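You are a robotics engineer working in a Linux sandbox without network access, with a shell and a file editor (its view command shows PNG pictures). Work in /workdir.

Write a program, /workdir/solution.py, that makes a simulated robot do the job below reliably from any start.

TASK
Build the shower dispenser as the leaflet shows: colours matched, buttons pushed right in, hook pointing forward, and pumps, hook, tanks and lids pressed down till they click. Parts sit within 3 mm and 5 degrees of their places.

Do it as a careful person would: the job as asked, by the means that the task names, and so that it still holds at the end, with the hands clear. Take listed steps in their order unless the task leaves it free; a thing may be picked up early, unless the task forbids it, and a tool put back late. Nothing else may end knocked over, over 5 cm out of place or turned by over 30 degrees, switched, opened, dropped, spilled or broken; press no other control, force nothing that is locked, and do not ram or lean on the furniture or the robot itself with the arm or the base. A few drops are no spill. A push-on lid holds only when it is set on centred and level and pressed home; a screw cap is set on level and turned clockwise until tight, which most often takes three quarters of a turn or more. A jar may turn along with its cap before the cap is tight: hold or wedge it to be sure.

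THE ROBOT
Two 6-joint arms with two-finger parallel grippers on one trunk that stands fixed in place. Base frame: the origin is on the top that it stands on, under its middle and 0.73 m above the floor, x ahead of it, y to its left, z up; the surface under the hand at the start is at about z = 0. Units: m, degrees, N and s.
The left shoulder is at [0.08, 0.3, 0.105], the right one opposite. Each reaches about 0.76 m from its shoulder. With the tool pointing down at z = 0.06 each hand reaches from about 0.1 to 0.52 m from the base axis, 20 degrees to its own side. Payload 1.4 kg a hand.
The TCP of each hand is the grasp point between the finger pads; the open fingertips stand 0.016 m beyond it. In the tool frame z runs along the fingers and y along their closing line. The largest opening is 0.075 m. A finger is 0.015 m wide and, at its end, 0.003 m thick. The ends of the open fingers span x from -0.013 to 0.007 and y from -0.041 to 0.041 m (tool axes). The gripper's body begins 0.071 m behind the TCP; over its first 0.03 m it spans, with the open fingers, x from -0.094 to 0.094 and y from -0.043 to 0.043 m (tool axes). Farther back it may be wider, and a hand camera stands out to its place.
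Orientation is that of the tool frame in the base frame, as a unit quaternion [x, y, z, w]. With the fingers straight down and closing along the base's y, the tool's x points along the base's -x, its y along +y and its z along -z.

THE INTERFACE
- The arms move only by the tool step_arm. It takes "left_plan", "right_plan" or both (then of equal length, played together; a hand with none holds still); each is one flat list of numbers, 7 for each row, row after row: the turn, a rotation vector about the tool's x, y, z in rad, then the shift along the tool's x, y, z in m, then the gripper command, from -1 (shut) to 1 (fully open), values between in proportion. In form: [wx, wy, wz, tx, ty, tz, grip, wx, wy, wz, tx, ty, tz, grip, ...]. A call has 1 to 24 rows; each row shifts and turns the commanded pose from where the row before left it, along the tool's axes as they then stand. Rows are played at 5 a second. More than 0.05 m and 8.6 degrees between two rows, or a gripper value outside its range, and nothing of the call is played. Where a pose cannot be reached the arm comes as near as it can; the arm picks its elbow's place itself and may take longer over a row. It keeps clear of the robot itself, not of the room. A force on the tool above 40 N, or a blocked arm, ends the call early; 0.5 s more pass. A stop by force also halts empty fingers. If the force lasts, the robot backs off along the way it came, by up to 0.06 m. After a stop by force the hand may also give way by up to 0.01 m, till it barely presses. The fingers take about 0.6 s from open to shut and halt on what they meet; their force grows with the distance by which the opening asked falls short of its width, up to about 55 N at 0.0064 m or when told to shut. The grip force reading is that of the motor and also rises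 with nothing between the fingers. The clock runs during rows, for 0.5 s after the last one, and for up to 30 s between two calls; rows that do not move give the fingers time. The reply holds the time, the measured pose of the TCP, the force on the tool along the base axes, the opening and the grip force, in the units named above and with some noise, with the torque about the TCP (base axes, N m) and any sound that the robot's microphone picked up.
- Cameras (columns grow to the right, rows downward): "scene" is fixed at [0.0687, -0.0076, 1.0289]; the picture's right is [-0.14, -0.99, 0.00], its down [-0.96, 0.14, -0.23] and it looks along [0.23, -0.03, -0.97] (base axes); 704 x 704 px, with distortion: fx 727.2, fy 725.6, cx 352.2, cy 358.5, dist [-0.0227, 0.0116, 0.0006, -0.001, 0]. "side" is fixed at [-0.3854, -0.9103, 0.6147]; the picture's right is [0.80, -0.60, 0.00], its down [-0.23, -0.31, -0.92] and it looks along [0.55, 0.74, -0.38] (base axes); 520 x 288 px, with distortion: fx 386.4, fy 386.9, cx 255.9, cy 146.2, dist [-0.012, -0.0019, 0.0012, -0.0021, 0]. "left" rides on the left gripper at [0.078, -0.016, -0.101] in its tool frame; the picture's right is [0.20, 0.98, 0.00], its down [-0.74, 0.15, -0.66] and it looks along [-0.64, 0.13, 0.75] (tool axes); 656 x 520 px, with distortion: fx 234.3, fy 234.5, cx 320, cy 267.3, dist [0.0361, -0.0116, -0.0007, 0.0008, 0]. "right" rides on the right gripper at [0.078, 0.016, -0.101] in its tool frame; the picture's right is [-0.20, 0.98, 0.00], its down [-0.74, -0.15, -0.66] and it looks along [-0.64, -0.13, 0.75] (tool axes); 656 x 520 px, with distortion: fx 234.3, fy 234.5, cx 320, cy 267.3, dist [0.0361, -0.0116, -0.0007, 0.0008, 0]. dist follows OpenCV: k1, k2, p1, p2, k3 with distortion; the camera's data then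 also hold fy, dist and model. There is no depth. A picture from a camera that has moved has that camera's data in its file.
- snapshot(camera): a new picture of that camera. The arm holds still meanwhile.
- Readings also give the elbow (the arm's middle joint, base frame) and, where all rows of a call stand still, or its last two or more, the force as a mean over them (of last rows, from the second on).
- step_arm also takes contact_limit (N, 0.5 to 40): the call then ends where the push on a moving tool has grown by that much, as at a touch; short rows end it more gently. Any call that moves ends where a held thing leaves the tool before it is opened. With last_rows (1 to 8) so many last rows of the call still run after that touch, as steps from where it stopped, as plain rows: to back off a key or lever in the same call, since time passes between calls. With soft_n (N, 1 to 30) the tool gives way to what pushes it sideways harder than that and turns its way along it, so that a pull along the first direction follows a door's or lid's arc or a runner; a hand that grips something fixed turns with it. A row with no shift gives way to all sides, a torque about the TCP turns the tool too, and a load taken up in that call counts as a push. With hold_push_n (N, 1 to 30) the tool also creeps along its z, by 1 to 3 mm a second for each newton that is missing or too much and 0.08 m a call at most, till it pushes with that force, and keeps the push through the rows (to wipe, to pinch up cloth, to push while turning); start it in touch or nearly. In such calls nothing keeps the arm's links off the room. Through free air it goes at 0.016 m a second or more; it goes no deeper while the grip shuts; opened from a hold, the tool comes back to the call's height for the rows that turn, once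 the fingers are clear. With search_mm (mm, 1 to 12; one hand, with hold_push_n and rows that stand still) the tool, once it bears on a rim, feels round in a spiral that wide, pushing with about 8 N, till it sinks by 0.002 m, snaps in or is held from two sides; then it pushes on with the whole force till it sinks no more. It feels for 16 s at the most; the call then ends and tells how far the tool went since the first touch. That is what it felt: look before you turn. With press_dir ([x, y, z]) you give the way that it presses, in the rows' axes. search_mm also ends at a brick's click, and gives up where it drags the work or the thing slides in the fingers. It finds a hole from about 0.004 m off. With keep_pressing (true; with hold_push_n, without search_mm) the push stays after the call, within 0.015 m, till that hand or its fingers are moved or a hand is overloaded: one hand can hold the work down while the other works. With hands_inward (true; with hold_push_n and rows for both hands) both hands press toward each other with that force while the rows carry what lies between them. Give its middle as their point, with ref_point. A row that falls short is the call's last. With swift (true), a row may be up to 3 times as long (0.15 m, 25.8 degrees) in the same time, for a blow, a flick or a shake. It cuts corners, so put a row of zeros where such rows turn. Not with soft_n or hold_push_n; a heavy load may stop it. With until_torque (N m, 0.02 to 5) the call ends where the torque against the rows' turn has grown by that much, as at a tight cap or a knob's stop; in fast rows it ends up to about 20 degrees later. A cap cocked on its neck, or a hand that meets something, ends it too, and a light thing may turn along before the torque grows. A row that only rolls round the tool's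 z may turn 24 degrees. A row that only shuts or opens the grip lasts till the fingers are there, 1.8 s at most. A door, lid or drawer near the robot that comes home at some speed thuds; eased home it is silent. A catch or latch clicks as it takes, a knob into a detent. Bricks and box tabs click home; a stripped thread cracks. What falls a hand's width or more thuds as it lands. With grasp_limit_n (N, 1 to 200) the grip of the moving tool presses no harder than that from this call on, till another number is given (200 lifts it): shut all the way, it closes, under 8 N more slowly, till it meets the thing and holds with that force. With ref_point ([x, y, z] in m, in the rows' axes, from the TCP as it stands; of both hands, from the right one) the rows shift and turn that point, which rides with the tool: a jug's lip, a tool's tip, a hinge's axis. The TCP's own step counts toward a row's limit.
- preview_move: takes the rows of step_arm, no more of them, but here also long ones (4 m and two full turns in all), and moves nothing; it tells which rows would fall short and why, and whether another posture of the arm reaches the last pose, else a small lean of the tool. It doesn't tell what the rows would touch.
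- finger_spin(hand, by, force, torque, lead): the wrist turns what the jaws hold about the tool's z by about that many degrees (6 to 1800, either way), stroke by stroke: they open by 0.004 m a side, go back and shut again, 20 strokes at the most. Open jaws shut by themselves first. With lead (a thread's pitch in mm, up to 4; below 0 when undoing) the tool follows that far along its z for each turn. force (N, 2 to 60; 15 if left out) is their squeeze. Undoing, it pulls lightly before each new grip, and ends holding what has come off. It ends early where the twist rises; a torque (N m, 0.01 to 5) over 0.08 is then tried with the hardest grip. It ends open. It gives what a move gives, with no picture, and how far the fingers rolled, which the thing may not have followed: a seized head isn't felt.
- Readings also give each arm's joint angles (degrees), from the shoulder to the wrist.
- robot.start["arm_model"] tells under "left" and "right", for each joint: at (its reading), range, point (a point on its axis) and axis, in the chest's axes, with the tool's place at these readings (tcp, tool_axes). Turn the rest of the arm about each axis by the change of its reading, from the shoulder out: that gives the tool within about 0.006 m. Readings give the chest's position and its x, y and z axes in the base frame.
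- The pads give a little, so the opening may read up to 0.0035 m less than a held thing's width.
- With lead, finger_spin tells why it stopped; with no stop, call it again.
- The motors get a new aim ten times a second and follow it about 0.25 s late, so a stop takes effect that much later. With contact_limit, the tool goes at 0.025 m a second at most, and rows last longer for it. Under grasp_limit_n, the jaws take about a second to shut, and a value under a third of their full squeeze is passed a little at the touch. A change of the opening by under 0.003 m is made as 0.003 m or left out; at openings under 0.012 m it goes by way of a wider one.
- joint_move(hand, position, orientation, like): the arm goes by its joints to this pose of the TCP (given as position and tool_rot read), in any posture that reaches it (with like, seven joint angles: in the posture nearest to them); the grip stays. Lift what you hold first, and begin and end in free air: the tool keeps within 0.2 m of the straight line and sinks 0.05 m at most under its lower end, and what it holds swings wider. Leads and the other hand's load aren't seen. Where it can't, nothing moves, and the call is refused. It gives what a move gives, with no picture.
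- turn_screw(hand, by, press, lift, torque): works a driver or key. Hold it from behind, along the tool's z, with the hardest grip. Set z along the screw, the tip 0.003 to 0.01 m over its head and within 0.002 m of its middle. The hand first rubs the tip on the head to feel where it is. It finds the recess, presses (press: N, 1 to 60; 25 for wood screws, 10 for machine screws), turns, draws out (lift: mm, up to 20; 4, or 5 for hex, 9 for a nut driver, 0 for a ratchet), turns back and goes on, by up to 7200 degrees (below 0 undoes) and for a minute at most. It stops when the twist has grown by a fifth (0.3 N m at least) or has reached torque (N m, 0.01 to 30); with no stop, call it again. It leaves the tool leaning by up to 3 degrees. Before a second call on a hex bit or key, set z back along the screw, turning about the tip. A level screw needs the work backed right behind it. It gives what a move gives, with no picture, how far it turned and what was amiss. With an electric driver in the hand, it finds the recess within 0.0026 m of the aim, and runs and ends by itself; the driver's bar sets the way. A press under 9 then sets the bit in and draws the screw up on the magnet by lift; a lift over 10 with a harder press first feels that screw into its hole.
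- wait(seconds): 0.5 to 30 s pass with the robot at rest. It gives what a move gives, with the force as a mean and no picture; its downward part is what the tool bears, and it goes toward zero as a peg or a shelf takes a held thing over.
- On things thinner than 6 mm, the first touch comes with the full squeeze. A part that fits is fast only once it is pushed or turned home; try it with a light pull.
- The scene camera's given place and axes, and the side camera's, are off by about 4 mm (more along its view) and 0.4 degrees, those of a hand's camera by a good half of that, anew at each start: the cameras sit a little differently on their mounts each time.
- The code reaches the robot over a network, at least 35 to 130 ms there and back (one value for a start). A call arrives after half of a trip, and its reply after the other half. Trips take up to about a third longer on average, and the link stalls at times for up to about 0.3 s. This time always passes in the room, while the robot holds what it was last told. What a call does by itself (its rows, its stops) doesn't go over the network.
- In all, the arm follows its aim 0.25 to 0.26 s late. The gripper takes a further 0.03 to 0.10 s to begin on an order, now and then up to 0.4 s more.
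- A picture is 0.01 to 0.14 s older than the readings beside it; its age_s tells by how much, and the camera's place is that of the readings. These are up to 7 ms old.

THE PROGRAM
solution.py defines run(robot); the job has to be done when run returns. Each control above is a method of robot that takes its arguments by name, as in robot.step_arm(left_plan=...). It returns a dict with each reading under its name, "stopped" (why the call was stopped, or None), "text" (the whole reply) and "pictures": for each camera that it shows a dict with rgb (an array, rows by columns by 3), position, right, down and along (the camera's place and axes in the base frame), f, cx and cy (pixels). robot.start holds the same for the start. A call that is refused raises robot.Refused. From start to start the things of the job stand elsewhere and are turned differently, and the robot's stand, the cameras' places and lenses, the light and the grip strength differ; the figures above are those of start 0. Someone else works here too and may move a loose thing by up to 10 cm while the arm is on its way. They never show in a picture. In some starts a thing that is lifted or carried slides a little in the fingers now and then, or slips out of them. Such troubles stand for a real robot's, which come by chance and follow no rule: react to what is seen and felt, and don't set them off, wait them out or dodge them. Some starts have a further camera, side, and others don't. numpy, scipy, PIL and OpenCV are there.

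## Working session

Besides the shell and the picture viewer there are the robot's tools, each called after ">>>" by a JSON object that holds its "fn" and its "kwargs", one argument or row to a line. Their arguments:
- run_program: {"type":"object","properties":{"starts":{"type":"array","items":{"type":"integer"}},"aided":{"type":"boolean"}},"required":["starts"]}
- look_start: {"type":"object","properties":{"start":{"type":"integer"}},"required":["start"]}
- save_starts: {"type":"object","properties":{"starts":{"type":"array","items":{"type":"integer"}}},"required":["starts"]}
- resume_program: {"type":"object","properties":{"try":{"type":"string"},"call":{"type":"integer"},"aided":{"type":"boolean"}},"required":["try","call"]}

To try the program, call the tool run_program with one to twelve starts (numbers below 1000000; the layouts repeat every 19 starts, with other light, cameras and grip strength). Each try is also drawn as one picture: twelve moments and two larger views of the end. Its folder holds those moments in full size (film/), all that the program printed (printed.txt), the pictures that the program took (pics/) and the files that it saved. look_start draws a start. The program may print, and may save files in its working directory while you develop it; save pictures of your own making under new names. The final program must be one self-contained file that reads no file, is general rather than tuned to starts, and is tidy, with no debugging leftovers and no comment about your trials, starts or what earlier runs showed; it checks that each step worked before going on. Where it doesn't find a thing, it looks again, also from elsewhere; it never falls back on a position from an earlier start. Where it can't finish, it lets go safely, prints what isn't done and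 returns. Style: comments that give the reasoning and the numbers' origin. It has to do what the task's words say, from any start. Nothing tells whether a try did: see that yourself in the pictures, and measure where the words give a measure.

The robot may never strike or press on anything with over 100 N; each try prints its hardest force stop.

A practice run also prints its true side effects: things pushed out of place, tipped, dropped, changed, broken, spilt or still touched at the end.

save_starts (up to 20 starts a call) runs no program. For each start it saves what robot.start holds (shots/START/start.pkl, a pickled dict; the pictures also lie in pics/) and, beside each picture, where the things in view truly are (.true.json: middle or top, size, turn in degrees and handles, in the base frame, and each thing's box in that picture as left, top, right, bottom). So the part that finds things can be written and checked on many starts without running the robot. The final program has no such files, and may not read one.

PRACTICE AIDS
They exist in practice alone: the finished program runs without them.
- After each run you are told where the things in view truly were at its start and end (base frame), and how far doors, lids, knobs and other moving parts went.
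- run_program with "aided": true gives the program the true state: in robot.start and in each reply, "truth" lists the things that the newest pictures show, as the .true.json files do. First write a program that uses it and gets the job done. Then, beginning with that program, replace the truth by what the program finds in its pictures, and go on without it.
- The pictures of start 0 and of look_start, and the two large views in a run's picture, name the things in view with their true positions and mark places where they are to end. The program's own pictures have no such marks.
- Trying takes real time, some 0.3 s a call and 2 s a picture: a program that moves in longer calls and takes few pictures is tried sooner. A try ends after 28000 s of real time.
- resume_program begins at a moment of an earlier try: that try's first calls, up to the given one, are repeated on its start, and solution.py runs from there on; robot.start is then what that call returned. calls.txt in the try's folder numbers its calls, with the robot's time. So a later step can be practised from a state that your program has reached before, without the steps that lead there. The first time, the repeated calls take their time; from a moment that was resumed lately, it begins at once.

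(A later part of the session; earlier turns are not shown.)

```bash
cd /workdir && cat dev/build.py dev/trace.py dev/rec.py dev/replay.py dev/looks.py dev/x2.py dev/x3.py dev/t23.py dev/det.py dev/t18.py
```

```text
import glob,sys
src=''.join(open(f).read() for f in sorted(glob.glob('/workdir/src/*.py')))
if len(sys.argv)>1: src+='\n\nimport sys; sys.path.insert(0,"/workdir/dev")\n'+open('/workdir/dev/trace.py').read()+'\n'+open('/workdir/dev/'+sys.argv[1]).read()
open('/workdir/solution.py','w').write(src); print(len(src.splitlines()),'lines')
import os,pickle,time,traceback,functools
from rec import Rec
np.set_printoptions(suppress=True,linewidth=200,precision=2)
def sixs(v): return '['+' '.join('%5.2f'%a for a in np.r_[v[:3]/DEG,v[3:]/MM])+']'
_tr=[None,None]
def T(*a):
    r=_tr[1]; line=('%4d %6.1f '%(r.n,r.time) if r is not None else '')+' '.join(str(x) for x in a)
    if _tr[0] is None: print(line)
    else: _tr[0].write(line+'\n'); _tr[0].flush()
def wrap(cls,name,before=None,after=None):
    f=getattr(cls,name)
    @functools.wraps(f)
    def g(*a,**k):
        c=before(*a,**k) if before else None; t=time.process_time()
        r=f(*a,**k)
        if after: after(r,c,time.process_time()-t,*a,**k)
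        return r
    setattr(cls,name,g)
_loc=[]
wrap(Bench,'locate',after=lambda r,c,t,*a:_loc.append(r))
wrap(Job,'register',before=lambda s,arm,v:(_loc.clear(),arm.tool())[1],after=lambda r,c,t,s,arm,v:T('  reg',arm.hand,r,'%.2f/%d x%d'%(_loc[-1].score,_loc[-1].count,len(_loc)),sixs(untwist(inverse(c)@arm.tool())),'%.1fs'%t))
def true_of(p,P):
    """the true entry nearest to pose P, with its centre in the program's frame"""
    R=_tr[1]
    if R is None or not R.truth: return None
    nm={'pump':'pump unit','hook':'flannel hook'}.get(p.kind.name)
    c=[t for t in R.truth if t['name']==nm or (p.colour and t['name'].startswith(p.colour) and t['name'].endswith(p.kind.name))]
    B=[t for t in R.start['truth'] if t['name']=='dispenser body'][0]['centre']
    ctr=carry(inverse(_job[0].bench.body)@P,np.array([[-0.0125,0,0.0015]])*(p.kind is HOOK))[0]
    c=[(np.array(t['centre'])-[B[0],B[1],0],t) for t in c]
    if not c: return None
    x,t=min(c,key=lambda a:length(a[0]-ctr))
    return 'true %s tilt %s yaw %s, est-true %s'%(np.round(x/MM),t['tilt'],t['yaw'],np.round((ctr-x)/MM,1))
_job=[None]
def rel(P): return sixs(untwist(inverse(_job[0].bench.body)@P))
def pstr(P): P=inverse(_job[0].bench.body)@P; return '%s up%s'%(np.round(P[:3,3]/MM),np.round(P[2,:3],2))
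wrap(Job,'find_in_hand',before=lambda s,arm,v:arm.grasp,after=lambda r,c,t,s,arm,v:T('  hand %.2f/%d'%(s.debug.score,s.debug.count),sixs(untwist(shift(-PAD*Z)@inverse(arm.grasp)@c@shift(PAD*Z))),'gap %.1f'%(arm.gap/MM)))
wrap(Job,'look',after=lambda r,c,t,s,arm:arm.part is not None and T('   ',true_of(arm.part,arm.tool()@inverse(arm.grasp))))
wrap(Arm,'settle',before=lambda s,*a:_tr[1].n,after=lambda r,c,t,s,g,b,w:T('  settle x%d'%(_tr[1].n-c),sixs(untwist(inverse(g)@s.tool())),'sag',s.sag/DEG))
wrap(Arm,'glide',after=lambda r,c,t,s,g,*a:T('  glide',(s.tool()[:3,3]-g[:3,3])/MM,'F',s.force))
wrap(Arm,'set_fingers',after=lambda r,c,t,s,g,**k:T('  fingers %.1f -> %.1f'%(g/MM,s.gap/MM),r[s.hand+'_grip_force']))
wrap(Plan,'pick',after=lambda r,c,t,s,*a,**k:T(' pick',s.part.name,pstr(s.part.pose),'cost %.1f'%r[0],r[1].hand,'lean %.0f'%(np.arccos(np.clip(-r[2][2,2],-1,1))/DEG),'w%.0f'%(s.kind.widths[r[3]]/MM),'%.1fs'%t,true_of(s.part,s.part.pose)))
wrap(Plan,'place',after=lambda r,c,t,s,arm:T(' place','SEAT' if r[0].seat is not None else 'stage',pstr(r[1]),'lean %.0f'%(np.arccos(np.clip(-(r[1]@arm.grasp)[2,2],-1,1))/DEG)))
wrap(Bench,'review',after=lambda r,c,t,s,v,close:T('  review',close,'lost',[p.name for p in r],'missing',[p.name for p in s.parts if p.pose is None and not p.held],'%.1fs'%t))
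def odd(r):
    return ' | '.join(l for l in r['text'].split('\n') if not l.startswith(('time','left_','right_','chest','left joints','right joints','truth')))
wrap(Arm,'take',after=lambda r,c,t,s,rep:odd(rep) and _tr[1] is not None and T('  TEXT',odd(rep)[:400]))
def save_state(job,arm=None):
    R=job.robot; parts=job.bench.parts
    os.makedirs('st',exist_ok=True); st=dict(arm=None if arm is None else job.arms.index(arm),scene=job.scene,rng=job.rng,bench={k:v for k,v in vars(job.bench).items() if k!='parts'},
        parts=[{k:v for k,v in vars(p).items() if k not in('kind','shape','debug')} for p in parts],
        arms=[{k:(parts.index(v) if k=='part' and v is not None else v) for k,v in vars(a).items() if k!='robot'} for a in job.arms],start=R.start.get('truth'))
    pickle.dump(st,open('st/%s_%d.pkl'%('state' if arm is None else 'look',R.n),'wb'))
def load_state(R,path):
    st=pickle.load(open(path,'rb')); job=Job.__new__(Job); job.robot=R; job.bench=Bench(); job.scene=st['scene']; job.rng=st['rng']
    vars(job.bench).update(st['bench'])
    for p,d in zip(job.bench.parts,st['parts']): vars(p).update(d)
    job.arms=[]
    for d in st['arms']:
        a=Arm.__new__(Arm); vars(a).update(d); a.robot=R
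        if a.part is not None: a.part=job.bench.parts[a.part]
        job.arms.append(a)
    R.start=dict(R.start,truth=st['start']); _job[0]=job; job.looker=None if st.get('arm') is None else job.arms[st['arm']]
    return job
wrap(Job,'look',before=lambda s,arm:save_state(s,arm))
"""dev wrapper: records every call, and can replay them."""
import pickle,cv2,numpy as np,os,time
def pack(r):
    r=dict(r)
    if 'pictures' in r: r['pictures']={c:dict(p,rgb=cv2.imencode('.png',p['rgb'],[cv2.IMWRITE_PNG_COMPRESSION,1])[1]) for c,p in r['pictures'].items()}
    return r
def unpack(r):
    r=dict(r)
    if 'pictures' in r: r['pictures']={c:dict(p,rgb=cv2.imdecode(p['rgb'],1)) for c,p in r['pictures'].items()}
    return r
class Rec:
    def __init__(s,robot,n0=0):
        s.robot=robot; s.start=robot.start; s.Refused=robot.Refused; s.f=open('log.pkl','wb'); s.n=n0; s.last=robot.start; s.truth=robot.start.get('truth'); s.time=0
        s.put(('start',{'n0':n0},pack(robot.start)))
    def put(s,x): pickle.dump(x,s.f); s.f.flush()
    def __getattr__(s,name):
        if name.startswith('__'): raise AttributeError(name)
        def call(**k):
            r=getattr(s.robot,name)(**k); s.n+=1; s.put((name,k,pack(r)))
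            if 'left_position' in r: s.last=r; s.time=r['time']
            if r.get('truth'): s.truth=r['truth']
            return r
        return call
def load_log(d):
    L=[]; f=open(os.path.join(d,'log.pkl'),'rb')
    while True:
        try: L.append(pickle.load(f))
        except Exception: return L
class End(BaseException): pass
class Replay:
    class Refused(Exception): pass
    def __init__(s,d,n=0,stop=None):
        s.L=load_log(d); s.start=unpack(s.L[0][2]); s.n0=s.L[0][1].get('n0',0); s.n=s.n0; s.stop=stop or len(s.L)-1+s.n0; s.last=s.start; s.truth=s.start.get('truth'); s.time=0
    def __getattr__(s,name):
        if name.startswith('__'): raise AttributeError(name)
        def call(**k):
            if s.n>=s.stop: raise End('end')
            s.n+=1; nm,kk,r=s.L[s.n-s.n0]
            if nm!=name or set(k)!=set(kk): raise End(f'call {s.n} differs: {nm} {list(kk)} vs {name} {list(k)}')
            if 'left_position' in r: s.last=r; s.time=r['time']
            if r.get('truth'): s.truth=r['truth']
            return unpack(r)
        return call
"""python3 replay.py RUN [stop] : run the present solution.py on a recorded try"""
import sys,os,rec
d=os.path.abspath(sys.argv[1]); os.makedirs('/tmp/rp',exist_ok=True); os.chdir('/tmp/rp')
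g={'__name__':'solution'}; import types; m=types.ModuleType('solution'); sys.modules['solution']=m
exec(compile(open('/workdir/solution.py').read(),'/workdir/solution.py','exec'),m.__dict__)
m.Rec=lambda r,*a:r
try: m.run(rec.Replay(d,stop=int(sys.argv[2]) if len(sys.argv)>2 else None))
except rec.End as e: print('END',e)
"""python3 looks.py RUN n1 n2 ... : redo these looks with the present code (n = number of the snapshot call)"""
from load import *
import rec,load
exec(open('trace.py').read(),vars(load)); from load import *; from load import _tr,_job
def redo(d,n,L=None):
    R=rec.Replay(d) if L is None else L; R.n=n-1; _tr[:]=[None,R]
    job=load_state(R,f'{d}/st/look_{n-1}.pkl'); load.save_state=lambda *a:None
    return job,job.looker,job.look(job.looker)
def show(job,arm,v,s=1.5,crop=None):
    b=job.bench; items=[(BODY,b.body)]+[(p.shape,p.pose) for p in b.others()]
    im=overlay(v,items,s,gamma=0.7); so=v.solids; v.solids=placed(finger_shape(arm.gap),arm.tool(),-0.5*MM)
    for sh,P,col in ([(arm.part.shape,arm.tool()@inverse(arm.grasp),(0,255,255))] if arm.part else [])+[(finger_shape(arm.gap),arm.tool(),(0,255,0))]:
        for u in v.edges(sh,P)[2]: cv2.circle(im,tuple(np.round(((u+.5)*s-.5)*16).astype(int)),14,col,-1,cv2.LINE_AA,4)
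    v.solids=so
    if crop:
        c=v.project(carry(arm.tool(),np.array([[0,0,0.01]])))[0]*s; x,y=np.clip(c-crop/2,0,np.array(im.shape[1::-1])-crop).astype(int); im=im[y:y+crop,x:x+crop]
    return im
if __name__=='__main__':
    d=sys.argv[1]; R=rec.Replay(d); ims=[]; ns=[int(a) for a in sys.argv[2:] if a.isdigit()]; zoom='z' in sys.argv
    for n in ns: ims.append(show(*redo(d,n,R),*((2.5,600) if zoom else (1.4,None))))
    mont(ims,3 if zoom else 2,'../v/a.png',ns)
def push_in(self,arm,station,pose):
    part=arm.part; kind=part.kind
    T(' gate',sixs(untwist(inverse(shift(station.out*(kind.carried+3*MM))@pose)@arm.tool()@inverse(arm.grasp))))
    save_state(self)
    arm.glide(shift(station.out*(kind.carried-4*MM))@pose@arm.grasp,2*MM)
    arm.glide(pose@arm.grasp,2*MM)
    self.look(arm)
    self.let_go(arm,station); part.seat=station.seat
    v=self.look(arm); T(' after release',true_of(part,part.pose))
    save_state(self)
    way=-station.out; spot=station.seat[:3,3]-way*(abs(kind.way)@kind.half+kind.travel-kind.carried)
    cost,tool=press_pose(arm,part,spot,way,self.boxes(arm,part)); T(' press cost',cost,'slant',np.arccos(tool[:3,2]@way)/DEG)
    arm.set_fingers(0,grasp_limit_n=15)
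    self.move(arm,arm.solve(shift(-25*MM*way)@tool)); self.look(arm)
    arm.settle(shift(-5*MM*way)@tool,-15*MM*way,MM); save_state(self)
    for F in (4,10,16,22,30):
        r=self.robot.step_arm(**{arm.hand+'_plan':[0,0,0,0,0,0,-1]*12},hold_push_n=F,press_dir=(tool[:3,:3].T@way).tolist()); arm.take(r)
        T('  push',F,(arm.tool()[:3,3]-tool[:3,3])/MM,arm.force,r['stopped'])
    r=self.robot.wait(seconds=1); arm.take(r); T('  wait',(arm.tool()[:3,3]-tool[:3,3])/MM,arm.force)
    arm.resume(); arm.glide(shift(-30*MM*way)@tool); arm.set_fingers(0.05); self.look(arm); part.pose=station.seat; T(' after press',true_of(part,part.pose)); part.home=True
Job.push_in=push_in
def run(robot):
    R=Rec(robot); _tr[:]=[open('trace.txt','w'),R]; job=_job[0]=Job(R)
    try:
        job.begin()
        for kind in STEPS[:2]:
            for it in range(6):
                job.survey(); save_state(job)
                todo=[p for p in job.bench.parts if p.kind is kind and p.seat is None and p.pose is not None]
                if len(todo)<3: break
                plan=min([Plan(job.bench,job.arms,p) for p in todo],key=lambda pl:pl.pick()[0])
                arm=job.fetch(plan); st,pose=plan.place(arm)
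                (job.set_down if st.seat is None else job.insert)(arm,st,pose)
    except Exception: T(traceback.format_exc()); print('failed')
def run(robot):
    R=Rec(robot,38); _tr[:]=[open('trace.txt','w'),R]; job=load_state(R,'/workdir/runs/009_start21/st/state_38.pkl')
    out=[]
    try:
        arm=job.arms[1]; B=job.bench.body
        for pi,tool in enumerate([B@shift([0.0,-0.05,0.10])@about(Z,0.7)@about(Y,np.pi-45*DEG)@about(Z,np.pi), B@shift([-0.08,0.0,0.07])@about(Z,0.3)@about(Y,np.pi-10*DEG)]):
            q=arm.solve(tool)
            if limit_gap(q)<0.05: tool=tool@about(Z,np.pi); q=arm.solve(tool)
            T('pose',q/DEG); job.move(arm,q)
            away=arm.solve(shift((0.015*Z,-0.015*X)[pi])@tool)-q; w=np.where(away>0,1,-1); away=w*np.maximum(abs(away),1.0*DEG)+w*PLAY; lead=-w*PLAY
            up=[q+away]*3
            sty={'A':up+list(np.linspace(q+away,q+lead,4)[1:])+[q+lead]*2,'B':up+[q+lead]*3,'C':up+list(np.linspace(q+away,q+lead,11)[1:])+[q+lead]*2,
                 'D':up+list(np.linspace(q+away,q+2*lead,4)[1:])+[q]*2,'D2':up+[q+2*lead]*2+[q]*2,
                 'E1':up+[q+a*(-1)**(k+1)*w*PLAY for k,a in enumerate([4,4,3.6,3.2,2.9,2.6,2.3,2,1.8,1.6,1.4,1.2,1,0])],
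                 'E2':up+[q+a*(-1)**(k+1)*w*PLAY for k,a in enumerate([2.2,1.9,1.7,1.5,1.35,1.2,1.05,0.9,0.7,0]) for _ in range(2)]}
            for name,seq in sty.items():
                Q=[];P=[]
                for k in range(7): arm.send(seq); Q.append(arm.q-q); P.append(arm.tool()[:3,3]-tool[:3,3])
                T(name,'mean',np.mean(Q,0)/DEG,'sd',np.std(Q,0)/DEG,'xyz',np.mean(P,0)/MM,np.std(P,0)/MM)
            if pi==0:
                c=arm.q+np.mean([0])
                for n in (1,2):
                  for a in (1.0,1.3,1.6,1.9,2.2,2.5,3):
                    for sg in (1,1,-1):
                        q0=arm.q.copy(); arm.send([q0]*2+[q0+sg*a*PLAY]*n+[q0]*2); T('pulse',n,a*sg,(arm.q-q0)/DEG)
                for k in range(4):
                    P=forward(arm.stand,q+(k%2)*0.05); r=R.joint_move(hand=arm.hand,position=P[:3,3].tolist(),orientation=Rotation.from_matrix(P[:3,:3]).as_quat().tolist()); arm.take(r); arm.aim=q+(k%2)*0.05; T('jm',(arm.q-arm.aim)/DEG)
            arm.wanted=q
        for lean,roll in ((0,0),(35,0),(35,90)):
            tool=B@shift([-0.09,-0.06,0.012+0.022])@about(Z,0.7)@about(Y,np.pi-lean*DEG)@about(Z,roll*DEG)
            arm.opening=0; job.move(arm,arm.solve(shift(0.04*Z)@tool)); arm.glide(tool)
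            for d in ((0,0,-8),(0,0,-12),(0,0,-16),(0,0,-20),(4,0,-20),(-4,0,-20),(0,4,-20),(0,-4,-20),(0,0,-24),(0,0,-12)):
                arm.send([arm.solve(shift(np.array(d)*MM)@tool)]*4); T('press',d,(arm.tool()[:3,3]-tool[:3,3])/MM,'lag',(arm.aim-arm.q)/DEG,arm.force,R.last[arm.hand+'_torque'])
                out.append((arm.q,arm.aim,arm.force,R.last[arm.hand+'_torque']))
            arm.glide(shift(0.04*Z)@tool)
    except Exception: T(traceback.format_exc()); print('failed')
    pickle.dump(out,open('press.pkl','wb'))
from det import *
class Fake:
    start=pickle.load(open('../shots/0/start.pkl','rb'))
arms=[Arm(Fake,h) for h in SIDE]
print({k.name:len(k.grasps) for k in STEPS})
for a in sys.argv[1:]:
    fn='/tmp/bench_%s.pkl'%a.split('/')[-1]
    v,b,T,s=setup(a)
    if os.path.exists(fn):
        for p,P in zip(b.parts,pickle.load(open(fn,'rb'))): p.pose=P
    else: b.find_parts(v); pickle.dump([p.pose for p in b.parts],open(fn,'wb'))
    print(a,b.body[:2,3])
    for kind in STEPS:
        for p in sorted([p for p in b.parts if p.kind is kind],key=lambda p:p.colour!='pink'):
            o=[]; t=time.time()
            for it in range(4):
                if p.pose is None: o.append('missing'); break
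                plan=Plan(b,arms,p); c,arm,tool,j,here=plan.pick()
                if not np.isfinite(c): o.append('NOWAY'); break
                arm.grasp,arm.width=kind.grasps[j],kind.widths[j]; st,pose=plan.place(arm); t2=pose@arm.grasp
                o.append('%.1f %s w%.0f lean %.0f->%.0f%s'%(c,arm.hand[0],arm.width*1e3,np.arccos(-tool[2,2])/DEG,np.arccos(-t2[2,2])/DEG,'xy'[int(abs(t2[1,1])>.7)] if st.seat is not None else ' stage(%.2f %.2f up%s)'%(*pose[:2,3],np.rint(pose[2,:3]).astype(int))))
                p.pose=pose
                if st.seat is not None: break
            seat=st.seat if st.seat is not None and o[-1][0] not in 'mN' else b.seats(p)[0]
            p.pose=p.seat=seat; way=seat[:3,:3]@kind.way
            spot=seat[:3,3]-way*(abs(kind.way)@kind.half+kind.travel-kind.carried)
            pr=[press_pose(arm,p,spot,way,b.obstacles(p)) for arm in arms]
            print('  %-13s'%p.name,' | '.join(o),'   press',' '.join('%.1f/%.0f'%(c,np.arccos(t[:3,2]@way)/DEG) for c,t in pr),'%.1fs'%(time.time()-t))
from load import *
import rec
def truthname(p): return {'pump':'pump unit','hook':'flannel hook'}.get(p.kind.name)
def match(p,T):
    return [t for t in T if (t['name']==truthname(p)) or (p.colour and t['name'].startswith(p.colour) and t['name'].endswith(p.kind.name))]
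def centre(p,pose=None):
    pose=p.pose if pose is None else pose
    return carry(pose,np.array([[-0.0125,0,0.0015]]))[0] if p.kind is HOOK else pose[:3,3]
def scene_pic(a):
    if '006_' in a: return [p for p in pickle.load(open(a+'/log.pkl','rb'))['pics'] if p['cam']=='scene'][0]['pic'],int(a.split('start')[1])%19
    if '/' in a:
        f=open(a+'/log.pkl','rb')
        while True:
            n,k,r=pickle.load(f)
            if n=='snapshot' and k['camera']=='scene': return rec.unpack(r)['pictures']['scene'],int(a.split('start')[1])%19
    return pickle.load(open(f'../shots/{a}/start.pkl','rb'))['pictures']['scene'],int(a)
def setup(a):
    pic,s=scene_pic(a); T=json.load(open(f'../shots/{s}/pics/000_scene.true.json'))['things']
    v=View(pic,given_pose(pic)); b=Bench()
    assert b.find_body(v)
    b.body=shift(np.array([t for t in T if t['name']=='dispenser body'][0]['centre'])*[1,1,0])
    f=b.locate(v,spread(0.5,[8,8,8]),v.pose); v.pose=b.body@inverse(f.pose)@v.pose
    b.find_surroundings(v); return v,b,T,s
def topdown(v,b,w=1000):
    im=overlay(v,[(BODY,b.body)]+([(LEAFLET,b.leaflet)] if b.leaflet is not None else [])+[(p.shape,p.pose) for p in b.others()],2)
    g=np.stack(np.meshgrid(np.linspace(0.6,0.05,int(w*.55)),np.linspace(0.5,-0.5,w),indexing='ij'),-1)+[0,b.body[1,3]]; g=np.concatenate([g,np.full(g.shape[:2]+(1,),0.012)],-1)
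    return sample(im,v.project(g)*2+0.5)
from det import *
ims=[];lab=[]
for a in sys.argv[1:]:
    v,b,T,s=setup(a); t2=time.time(); b.find_parts(v); o=[]
    for p in b.parts:
        c=match(p,T)
        if p.pose is None: o.append('%s MISSING%s'%(p.name,p.debug)); continue
        d=min([(length(centre(p)-t['centre'])*1000,t['tilt'],t['yaw']) for t in c],default=(99,0,0)); tilt=np.arccos(p.pose[2,2].clip(-1,1))/DEG
        if p.kind is BUTTON and abs((np.arctan2(p.pose[1,0],p.pose[0,0])/DEG-d[2])%180-90)>10: o.append(p.name+' yaw90')
        if d[0]>4 or abs(min(tilt,180-tilt)-min(d[1],180-d[1]))>4 or max(p.debug)<0.5: o.append('%s %.0fmm %.0f/%.0f %s'%(p.name,d[0],tilt,d[1],np.array(p.debug)))
    print(a.split('/')[-1],'leaf' if b.leaflet is not None else 'NOLEAF',len(b.clutter),'%.1fs'%(time.time()-t2),'; '.join(o))
    ims.append(topdown(v,b,800)); lab.append(s)
mont(ims[:6],2,'../v/a.png',lab[:6])
```

View /workdir/start0/pics/000_scene.png

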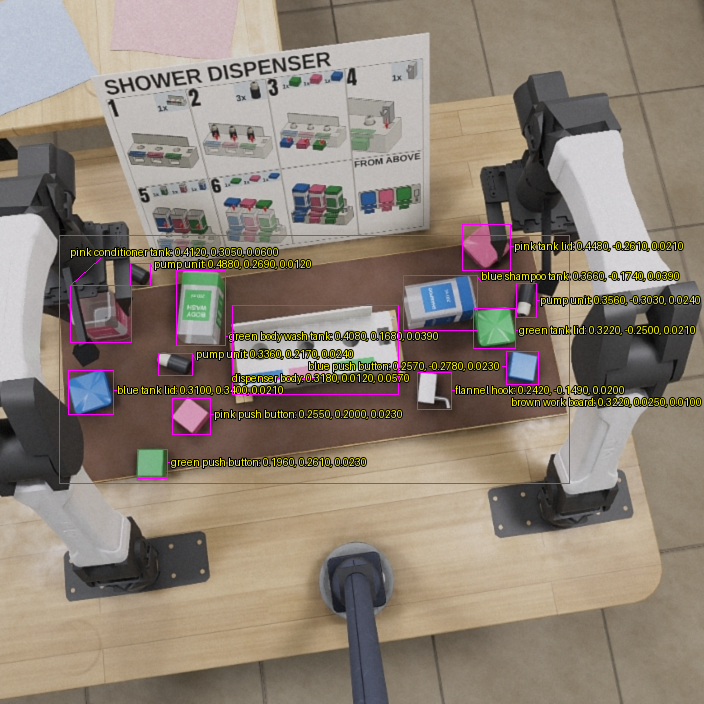

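```bash
cd /workdir && cat runs/009_start21/trace.txt | cut -c1-220; cat dev/load.py dev/mont.py; ls runs/009_start21 runs/009_start21/st
```

```text
  10   28.5   reg left True 0.80/496 x2 [ 0.40 -2.63  1.51 -0.25 -4.77 -2.32] 0.1s
  13   35.3   reg left True 0.83/387 x2 [ 1.14  0.27  0.18 -2.39 -1.24 -5.11] 0.1s
  17   47.8   reg left True 0.86/436 x2 [ 0.49 -0.31  0.72 -2.93 -0.31  1.58] 0.1s
  20   58.9   reg left True 0.87/489 x2 [ 0.45 -0.18  0.09 -0.62 -1.25 -1.34] 0.1s
  25   75.2   reg right True 0.87/480 x2 [ 0.33 -1.04  3.82 -1.26  5.26  0.87] 0.1s
  28   83.7   reg right True 0.87/439 x2 [-0.21 -0.38 -0.20 -0.84  0.89  2.33] 0.1s
  32   95.7   reg right True 0.91/389 x2 [-0.26 -0.14 -0.01 -1.46  2.18 -2.82] 0.1s
  35  105.8   reg right True 0.89/415 x2 [-0.04 -0.27  0.12 -1.89 -0.96  1.34] 0.1s
  38  116.2   review False lost [] missing [] 7.3s
  38  116.2  pick pump [ 16. 254.  24.] up[-1. -0. -0.] cost 2.5 left lean 40 w24 0.8s true [ 15. 253.  24.] tilt 90 yaw -88.0, est-true [ 0.7  0.6 -0.2]
  38  116.2  pick pump [-24. 210.  24.] up[-1. -0.  0.] cost 2.5 left lean 40 w24 0.0s true [-25. 209.  24.] tilt 90 yaw -171.0, est-true [ 0.7  0.7 -0.2]
  38  116.2  pick pump [ 109. -363.   17.] up[-0.97 -0.06  0.23] cost 1.9 right lean 19 w24 0.0s true [ 108. -363.   17.] tilt 75 yaw -142.0, est-true [ 0.8 -0.3 -0.4]
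  38  116.2  pick pump [ 109. -363.   17.] up[-0.97 -0.06  0.23] cost 1.9 right lean 19 w24 0.0s true [ 108. -363.   17.] tilt 75 yaw -142.0, est-true [ 0.8 -0.3 -0.4]
  41  133.1   reg right False 0.56/25 x3 [-0.05  0.14 -0.11  0.68  0.38 -0.21] 0.1s
  41  133.1   review True lost [] missing [] 0.2s
  41  133.1  pick pump [ 107. -365.   17.] up[-0.96 -0.06  0.27] cost 1.3 right lean 18 w24 0.0s true [ 108. -363.   17.] tilt 75 yaw -142.0, est-true [-1.  -2.2 -0.1]
  45  142.1   settle x4 [-0.18  0.02 -0.04  0.83  0.56  0.20] sag [ 0.03  0.02 -0.22 -0.04  0.11  0.24]
  46  144.1   glide [-0.11 -0.51  0.34] F [ 0.5 -0.7  2.5]
  47  146.3   fingers 0.0 -> 23.0 30.9
  48  147.9   fingers 0.0 -> 23.0 30.9
  49  150.1   glide [ 1.87  1.38 -1.32] F [-0.4 -0.8 -1.4]
  50  150.1   hand 0.30/48 [ 0.17 -5.90 -0.36 -1.04 -0.15  0.23] gap 23.0
  50  150.1   reg right False 0.46/12 x3 [-0.00  0.00 -0.00  0.01  0.00 -0.00] 0.1s
  50  150.1     true [ 110. -362.   65.] tilt 75 yaw -141.0, est-true [-1.1 -0.3  0.5]
  50  150.1  place SEAT [ 8. 77. 75.] up[0. 0. 1.] lean 64
  53  159.2   hand 0.33/56 [-0.56 -4.11  1.07  5.66  0.10 -7.40] gap 23.0
  53  159.2   reg right True 0.76/178 x2 [ 0.31  0.03 -0.41  1.50 -1.51  0.74] 0.1s
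  53  159.2     true [ 10.  77. 106.] tilt 7 yaw -161.0, est-true [-8.1 -5.3 -0.4]
  57  168.4   settle x4 [ 0.00 -0.11  0.08 -1.28  1.03  0.62] sag [ 0.07 -0.13  0.11 -0.22  0.17  0.08]
  58  168.4   hand 0.33/56 [ 0.02  0.96  0.14  0.65  0.12 -0.38] gap 23.0
  58  168.4   reg right True 0.63/96 x2 [ 0.01  0.07  0.07  0.49 -0.15  0.26] 0.1s
  58  168.4     true [16. 84. 88.] tilt 11 yaw -161.0, est-true [-8.6 -5.9 -0. ]
  62  177.6   settle x4 [-0.10 -0.14  0.07 -0.94 -1.35 -0.39] sag [ 0.09 -0.22  0.09 -0.07  0.12  0.18]
  63  177.6   hand 0.32/57 [ 0.04 -0.19  0.33  1.78  0.28 -0.19] gap 23.0
  63  177.6   reg right True 0.64/93 x2 [-0.01 -0.01  0.02 -0.37 -0.01 -0.36] 0.1s
  63  177.6     true [17. 81. 90.] tilt 10 yaw -161.0, est-true [-9.9 -5.4 -2. ]
  67  186.8   settle x4 [ 0.04  0.16 -0.12  1.50  0.38  1.62] sag [ 0.06 -0.26  0.24 -0.5   0.1  -0.  ]
  68  186.8   hand 0.29/57 [ 0.00  0.00  0.00  0.00 -0.00 -0.00] gap 23.0
  68  186.8   reg right True 0.64/52 x2 [ 0.08 -0.04  0.05 -0.25 -0.32  0.54] 0.1s
  68  186.8     true [18. 83. 88.] tilt 11 yaw -161.0, est-true [-9.4 -5.4 -2.1]
  68  186.8  gate [-0.09  0.14 -0.07  1.21 -0.32 -2.14]
  69  188.7   glide [1.14 1.09 3.68] F [-0.3  0.8  2.7]
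  70  190.1   glide [3.01 2.8  8.74] F [-1.1 -1.7  4.1]
  71  190.1   hand 0.24/56 [ 0.00  0.00  0.00  0.00 -0.00 -0.00] gap 23.0
  71  190.1   reg right True 0.76/50 x2 [-0.08  0.00 -0.09 -0.19  0.33 -0.74] 0.1s
  71  190.1     true [19. 86. 86.] tilt 9 yaw -161.0, est-true [-9.  -6.  -1.8]
  72  192.2   fingers 31.0 -> 30.8 0.1
  73  194.6   glide [ 1.01  2.73 -1.67] F [-0.9 -2.5 -3.7]
  74  194.6   reg right True 0.71/154 x2 [ 0.04  0.05 -0.03  0.68 -0.64  0.43] 0.1s
  74  194.6  after release true [-1. 71. 74.] tilt 84 yaw 155.0, est-true [11.   9.  10.2]
  74  194.6  press cost 0.4067884850075719 slant 20.000000000000046
  75  198.1   fingers 0.0 -> 0.0 37.4
  78  204.8   reg right True 0.78/263 x2 [ 0.05 -0.03  0.12 -0.70 -0.32 -1.27] 0.1s
  79  207.1   settle x1 [ 0.36  0.31  0.14 -0.70 -0.30 -0.28] sag [-0.11 -0.07 -0.1  -0.08 -0.19 -0.26]
  80  210.0   push 4 [  1.96   3.67 -18.55] [-0.4  0.3  2.9] None
  81  213.0   push 10 [  7.47  13.54 -37.99] [1.2 3.7 9.5] None
  82  216.0   push 16 [  7.55  14.5  -39.4 ] [-1.5 -0.7 16.2] None
  83  219.0   push 22 [  8.42  15.55 -40.3 ] [-5.9 -6.2 19.9] None
  84  222.0   push 30 [ 13.85  22.62 -46.6 ] [ -9.9 -10.9  26.9] None
  85  223.6   wait [ 13.95  22.62 -46.7 ] [-10.7 -12.3  27.2]
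  86  226.6   glide [ 10.89  12.5  -67.69] F [-2.1 -1.8  1.1]
  87  228.6   fingers 50.0 -> 49.3 0.1
  88  228.6   reg right True 0.65/145 x2 [ 0.67  0.01 -0.12  0.17 -3.86 -0.58] 0.1s
  88  228.6  after press true [-2. 75. 74.] tilt 51 yaw -143.0, est-true [  9.5   2.  -19. ]
  92  240.4   review False lost [] missing [] 0.5s
  93  240.4   review False lost [] missing [] 0.5s
  93  240.4  pick blue button [ -47. -356.   27.] up[-0.06  0.16  0.99] cost 1.2 right lean 11 w36 0.0s true [ -44. -359.   18.] tilt 31 yaw 2.0, est-true [-2.8  2.9  8.6]
  93  240.4  pick pink button [-83. 175.  23.] up[0. 0. 1.] cost 1.5 left lean 40 w36 0.0s true [-84. 175.  23.] tilt 0 yaw -90.0, est-true [ 0.5  0.2 -0. ]
  93  240.4  pick green button [-81. 273.  23.] up[0. 0. 1.] cost 1.2 left lean 10 w36 0.0s true [-81. 273.  23.] tilt 0 yaw -90.0, est-true [ 0.3  0.1 -0. ]
  93  240.4  pick green button [-81. 273.  23.] up[0. 0. 1.] cost 1.2 left lean 10 w36 0.0s true [-81. 273.  23.] tilt 0 yaw -90.0, est-true [ 0.3  0.1 -0. ]
  96  248.2   reg left False 0.43/112 x3 [ 0.12  0.03 -0.03 -0.17 -0.67  0.20] 0.2s
  96  248.2   review True lost [] missing [] 0.1s
  96  248.2  pick green button [-85. 275.  23.] up[0. 0. 1.] cost 0.6 left lean 10 w36 0.0s true [-81. 273.  23.] tilt 0 yaw -90.0, est-true [-3.8  2.  -0.3]
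 100  257.4   settle x4 [-0.19 -0.20  0.10  0.80  0.88 -1.30] sag [ 0.2   0.12 -0.13 -0.06  0.05  0.1 ]
 101  259.2   glide [0.98 0.03 0.3 ] F [-0.2 -0.2  2.2]
 102  261.6   fingers 0.0 -> 35.3 31.2
 103  263.2   fingers 0.0 -> 35.3 31.6
 104  265.1   glide [ 0.22 -0.74 -0.5 ] F [-0.4 -0.7 -2.8]
 105  265.1   hand 0.83/43 [ 0.03  0.51  0.52 -2.41  0.06  0.10] gap 35.3
 105  265.1   reg left True 0.45/92 x4 [ 0.14 -0.47 -0.09 -3.75 -0.85  0.35] 0.2s
 105  265.1     true [-81. 272.  66.] tilt 0 yaw -90.0, est-true [ 1.5  1.5 -2.4]
 105  265.1  place SEAT [-50. -51.  38.] up[0. 0. 1.] lean 9
 108  274.9   hand 0.79/43 [ 0.24  0.28 -0.21  0.02  0.04 -0.10] gap 35.3
 108  274.9   reg left True 0.58/214 x2 [ 0.30 -0.72  0.06  2.91 -5.53  4.66] 0.1s
 108  274.9     true [-88. -44.  52.] tilt 1 yaw 90.0, est-true [ 3.2 -0.8 -4.1]
 109  276.4   glide [-0.11 -0.82 -0.46] F [ 0.2 -1.   0.8]
 113  285.2   settle x4 [ 0.00 -0.03 -0.20  0.20 -1.22  0.14] sag [ 0.31  0.27 -0.54  0.25 -0.16  0.2 ]
 114  285.2   hand 0.65/49 [-0.65 -18.87 -0.57 -3.22  0.03 -6.80] gap 35.3
 114  285.2   reg left True 0.51/238 x4 [-0.04 -0.07  0.36 -1.76  0.33  1.33] 0.2s
 114  285.2     true [-65. -50.  42.] tilt 0 yaw 90.0, est-true [-3.6 -0.2 -1.5]
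 118  295.4   settle x4 [ 0.38  0.50  0.12  2.11  0.20  1.18] sag [ 0.69 -0.24  0.08  0.08 -0.04  0.13]
 119  295.4   hand 0.53/38 [ 0.01 -1.84 -0.07  3.53  0.08  1.40] gap 35.3
 119  295.4   reg left True 0.56/265 x4 [ 0.23  0.74  0.47 -1.59  0.28 -3.41] 0.2s
 119  295.4     true [-57. -52.  42.] tilt 20 yaw 90.0, est-true [-2.1  0.4 -1.4]
 123  304.6   settle x4 [ 0.37 -0.15  0.45 -3.87 -2.80 -0.39] sag [ 0.54  0.16 -0.32  0.04 -0.17  0.28]
 124  304.6   hand 0.63/41 [-0.01 -2.13  0.10  3.31 -0.18 -0.43] gap 35.3
 124  304.6   reg left True 0.59/247 x2 [ 0.41  0.48  0.18 -2.26 -0.37  0.31] 0.1s
 124  304.6     true [-63. -48.  37.] tilt 21 yaw 90.0, est-true [-2.   0.4 -0.2]
 124  304.6  gate [-1.04 -1.80 -0.21  2.53 -3.38 -0.99]
 125  306.5   glide [-1.86  1.95 -3.56] F [-1.9  4.9  0.6]
 126  308.1   glide [-5.43  1.71 -5.17] F [-6.7  3.9  1.1]
 127  308.1   hand 0.64/40 [-0.07  3.52  0.31 -5.39 -0.17 -0.74] gap 35.3
 127  308.1   reg left True 0.79/256 x2 [-0.45  0.05 -0.73  3.72  1.13 -2.12] 0.1s
 127  308.1     true [-53. -50.  33.] tilt 21 yaw 90.0, est-true [-5.3 -0.4  1.4]
 128  310.9   fingers 43.0 -> 43.4 0.1
 129  313.2   glide [ 3.56  2.32 -2.09] F [ 1.3 -2.7 -1.5]
 130  313.2   reg left True 0.79/281 x2 [ 0.18 -0.21 -0.12  0.22 -0.26  1.34] 0.1s
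 130  313.2  after release true [-54. -50.  30.] tilt 31 yaw 90.0, est-true [-4.3 -0.4  4.4]
 130  313.2  press cost 1.7291015670161656 slant 40.00010776127974
 131  317.6   fingers 0.0 -> 0.0 25.2
 134  324.2   reg left True 0.53/112 x4 [ 0.56  0.13  0.23  0.48 -3.26  1.01] 0.2s
 136  328.7   settle x2 [ 0.25 -0.47 -0.07 -0.20 -0.60  0.51] sag [ 0.12  0.18 -0.61  0.59 -0.22 -0.19]
 137  331.7   push 4 [ 8.38 -2.02 -0.38] [-4.  -2.5  2.7] None
 138  334.7   push 10 [10.92 -1.89 -1.46] [-9.9 -2.2  6.2] None
 139  337.7   push 16 [12.77 -2.1  -1.13] [-16.   -0.7   9.3] None
 140  340.7   push 22 [14.6  -2.42 -1.5 ] [-21.9   1.4  11.7] None
 141  343.7   push 30 [16.77 -3.1  -1.86] [-29.8   5.8  16.4] None
 142  345.3   wait [16.88 -3.2  -1.86] [-28.4   5.1  16. ]
 143  347.3   glide [42.94 -2.84 -4.32] F [-12.9   2.9   9.2]
 144  349.3   fingers 50.0 -> 49.6 0.0
 145  349.3   reg left False 0.43/93 x3 [ 0.00 -0.07 -0.19 -0.65  0.99 -0.48] 0.2s
 145  349.3  after press true [-49. -51.  33.] tilt 55 yaw 90.0, est-true [15.5  0.   4.8]
 148  359.9   review False lost [] missing [] 0.5s
import glob,os,pickle,json,time,sys
_src=''.join(open(f).read() for f in sorted(glob.glob('/workdir/src/*.py')))
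open('/tmp/core_%d.py'%os.getuid(),'w').write(_src)
exec(compile(_src,'/tmp/core_%d.py'%os.getuid(),'exec'))
from mont import mont
np.set_printoptions(suppress=True,linewidth=170,precision=2)
def read_pose(r,h): return rigid(Rotation.from_quat(r[h+'_tool_rot']).as_matrix(),r[h+'_position'])
def overlay(view,items,s=2,crop=None,solids=(),gamma=0.8):
    im=cv2.resize((255*(view.rgb/255)**gamma).astype(np.uint8),None,fx=s,fy=s,interpolation=cv2.INTER_CUBIC); U=[]
    for k,(sh,T) in enumerate(items):
        _,_,px,_=view.edges(sh,T,solids); U.append(px)
        for u in px: cv2.circle(im,tuple(np.round(((u+.5)*s-.5)*16).astype(int)),14,(255,0,0) if k==0 else (255,255,0),-1,cv2.LINE_AA,4)
    if crop and len(U[0]):
        c=(U[0].min(0)+U[0].max(0))/2*s; x,y=np.clip(c-crop/2,0,np.array(im.shape[1::-1])-crop).astype(int); im=im[y:y+crop,x:x+crop]
    return im
def sixs(v): return '['+' '.join('%6.2f'%a for a in np.r_[v[:3]/DEG,v[3:]/MM])+']'
import pickle,cv2,numpy as np,sys
def mont(ims,cols,out,labels=None):
    H=max(i.shape[0] for i in ims);W=max(i.shape[1] for i in ims)
    rows=(len(ims)+cols-1)//cols; M=np.zeros((rows*H,cols*W,3),np.uint8)
    for k,im in enumerate(ims):
        y,x=k//cols*H,k%cols*W; M[y:y+im.shape[0],x:x+im.shape[1]]=im
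        if labels: cv2.putText(M,str(labels[k]),(x+5,y+20),0,0.6,(255,255,0),2)
    cv2.imwrite(out,M[:,:,::-1])
runs/009_start21:
calls.txt
film
film.png
log.pkl
pics
printed.txt
solution.py
st
state_124.pkl
state_130.pkl
state_136.pkl
state_148.pkl
state_38.pkl
state_68.pkl
state_74.pkl
state_79.pkl
state_92.pkl
state_93.pkl
trace.txt

runs/009_start21/st:
look_104.pkl
look_107.pkl
look_113.pkl
look_118.pkl
look_123.pkl
look_126.pkl
look_129.pkl
look_133.pkl
look_144.pkl
look_40.pkl
look_49.pkl
look_52.pkl
look_57.pkl
look_62.pkl
look_67.pkl
look_70.pkl
look_73.pkl
look_77.pkl
look_87.pkl
look_95.pkl
state_124.pkl
state_130.pkl
state_136.pkl
state_148.pkl
state_38.pkl
state_68.pkl
state_74.pkl
state_79.pkl
state_92.pkl
state_93.pkl
```

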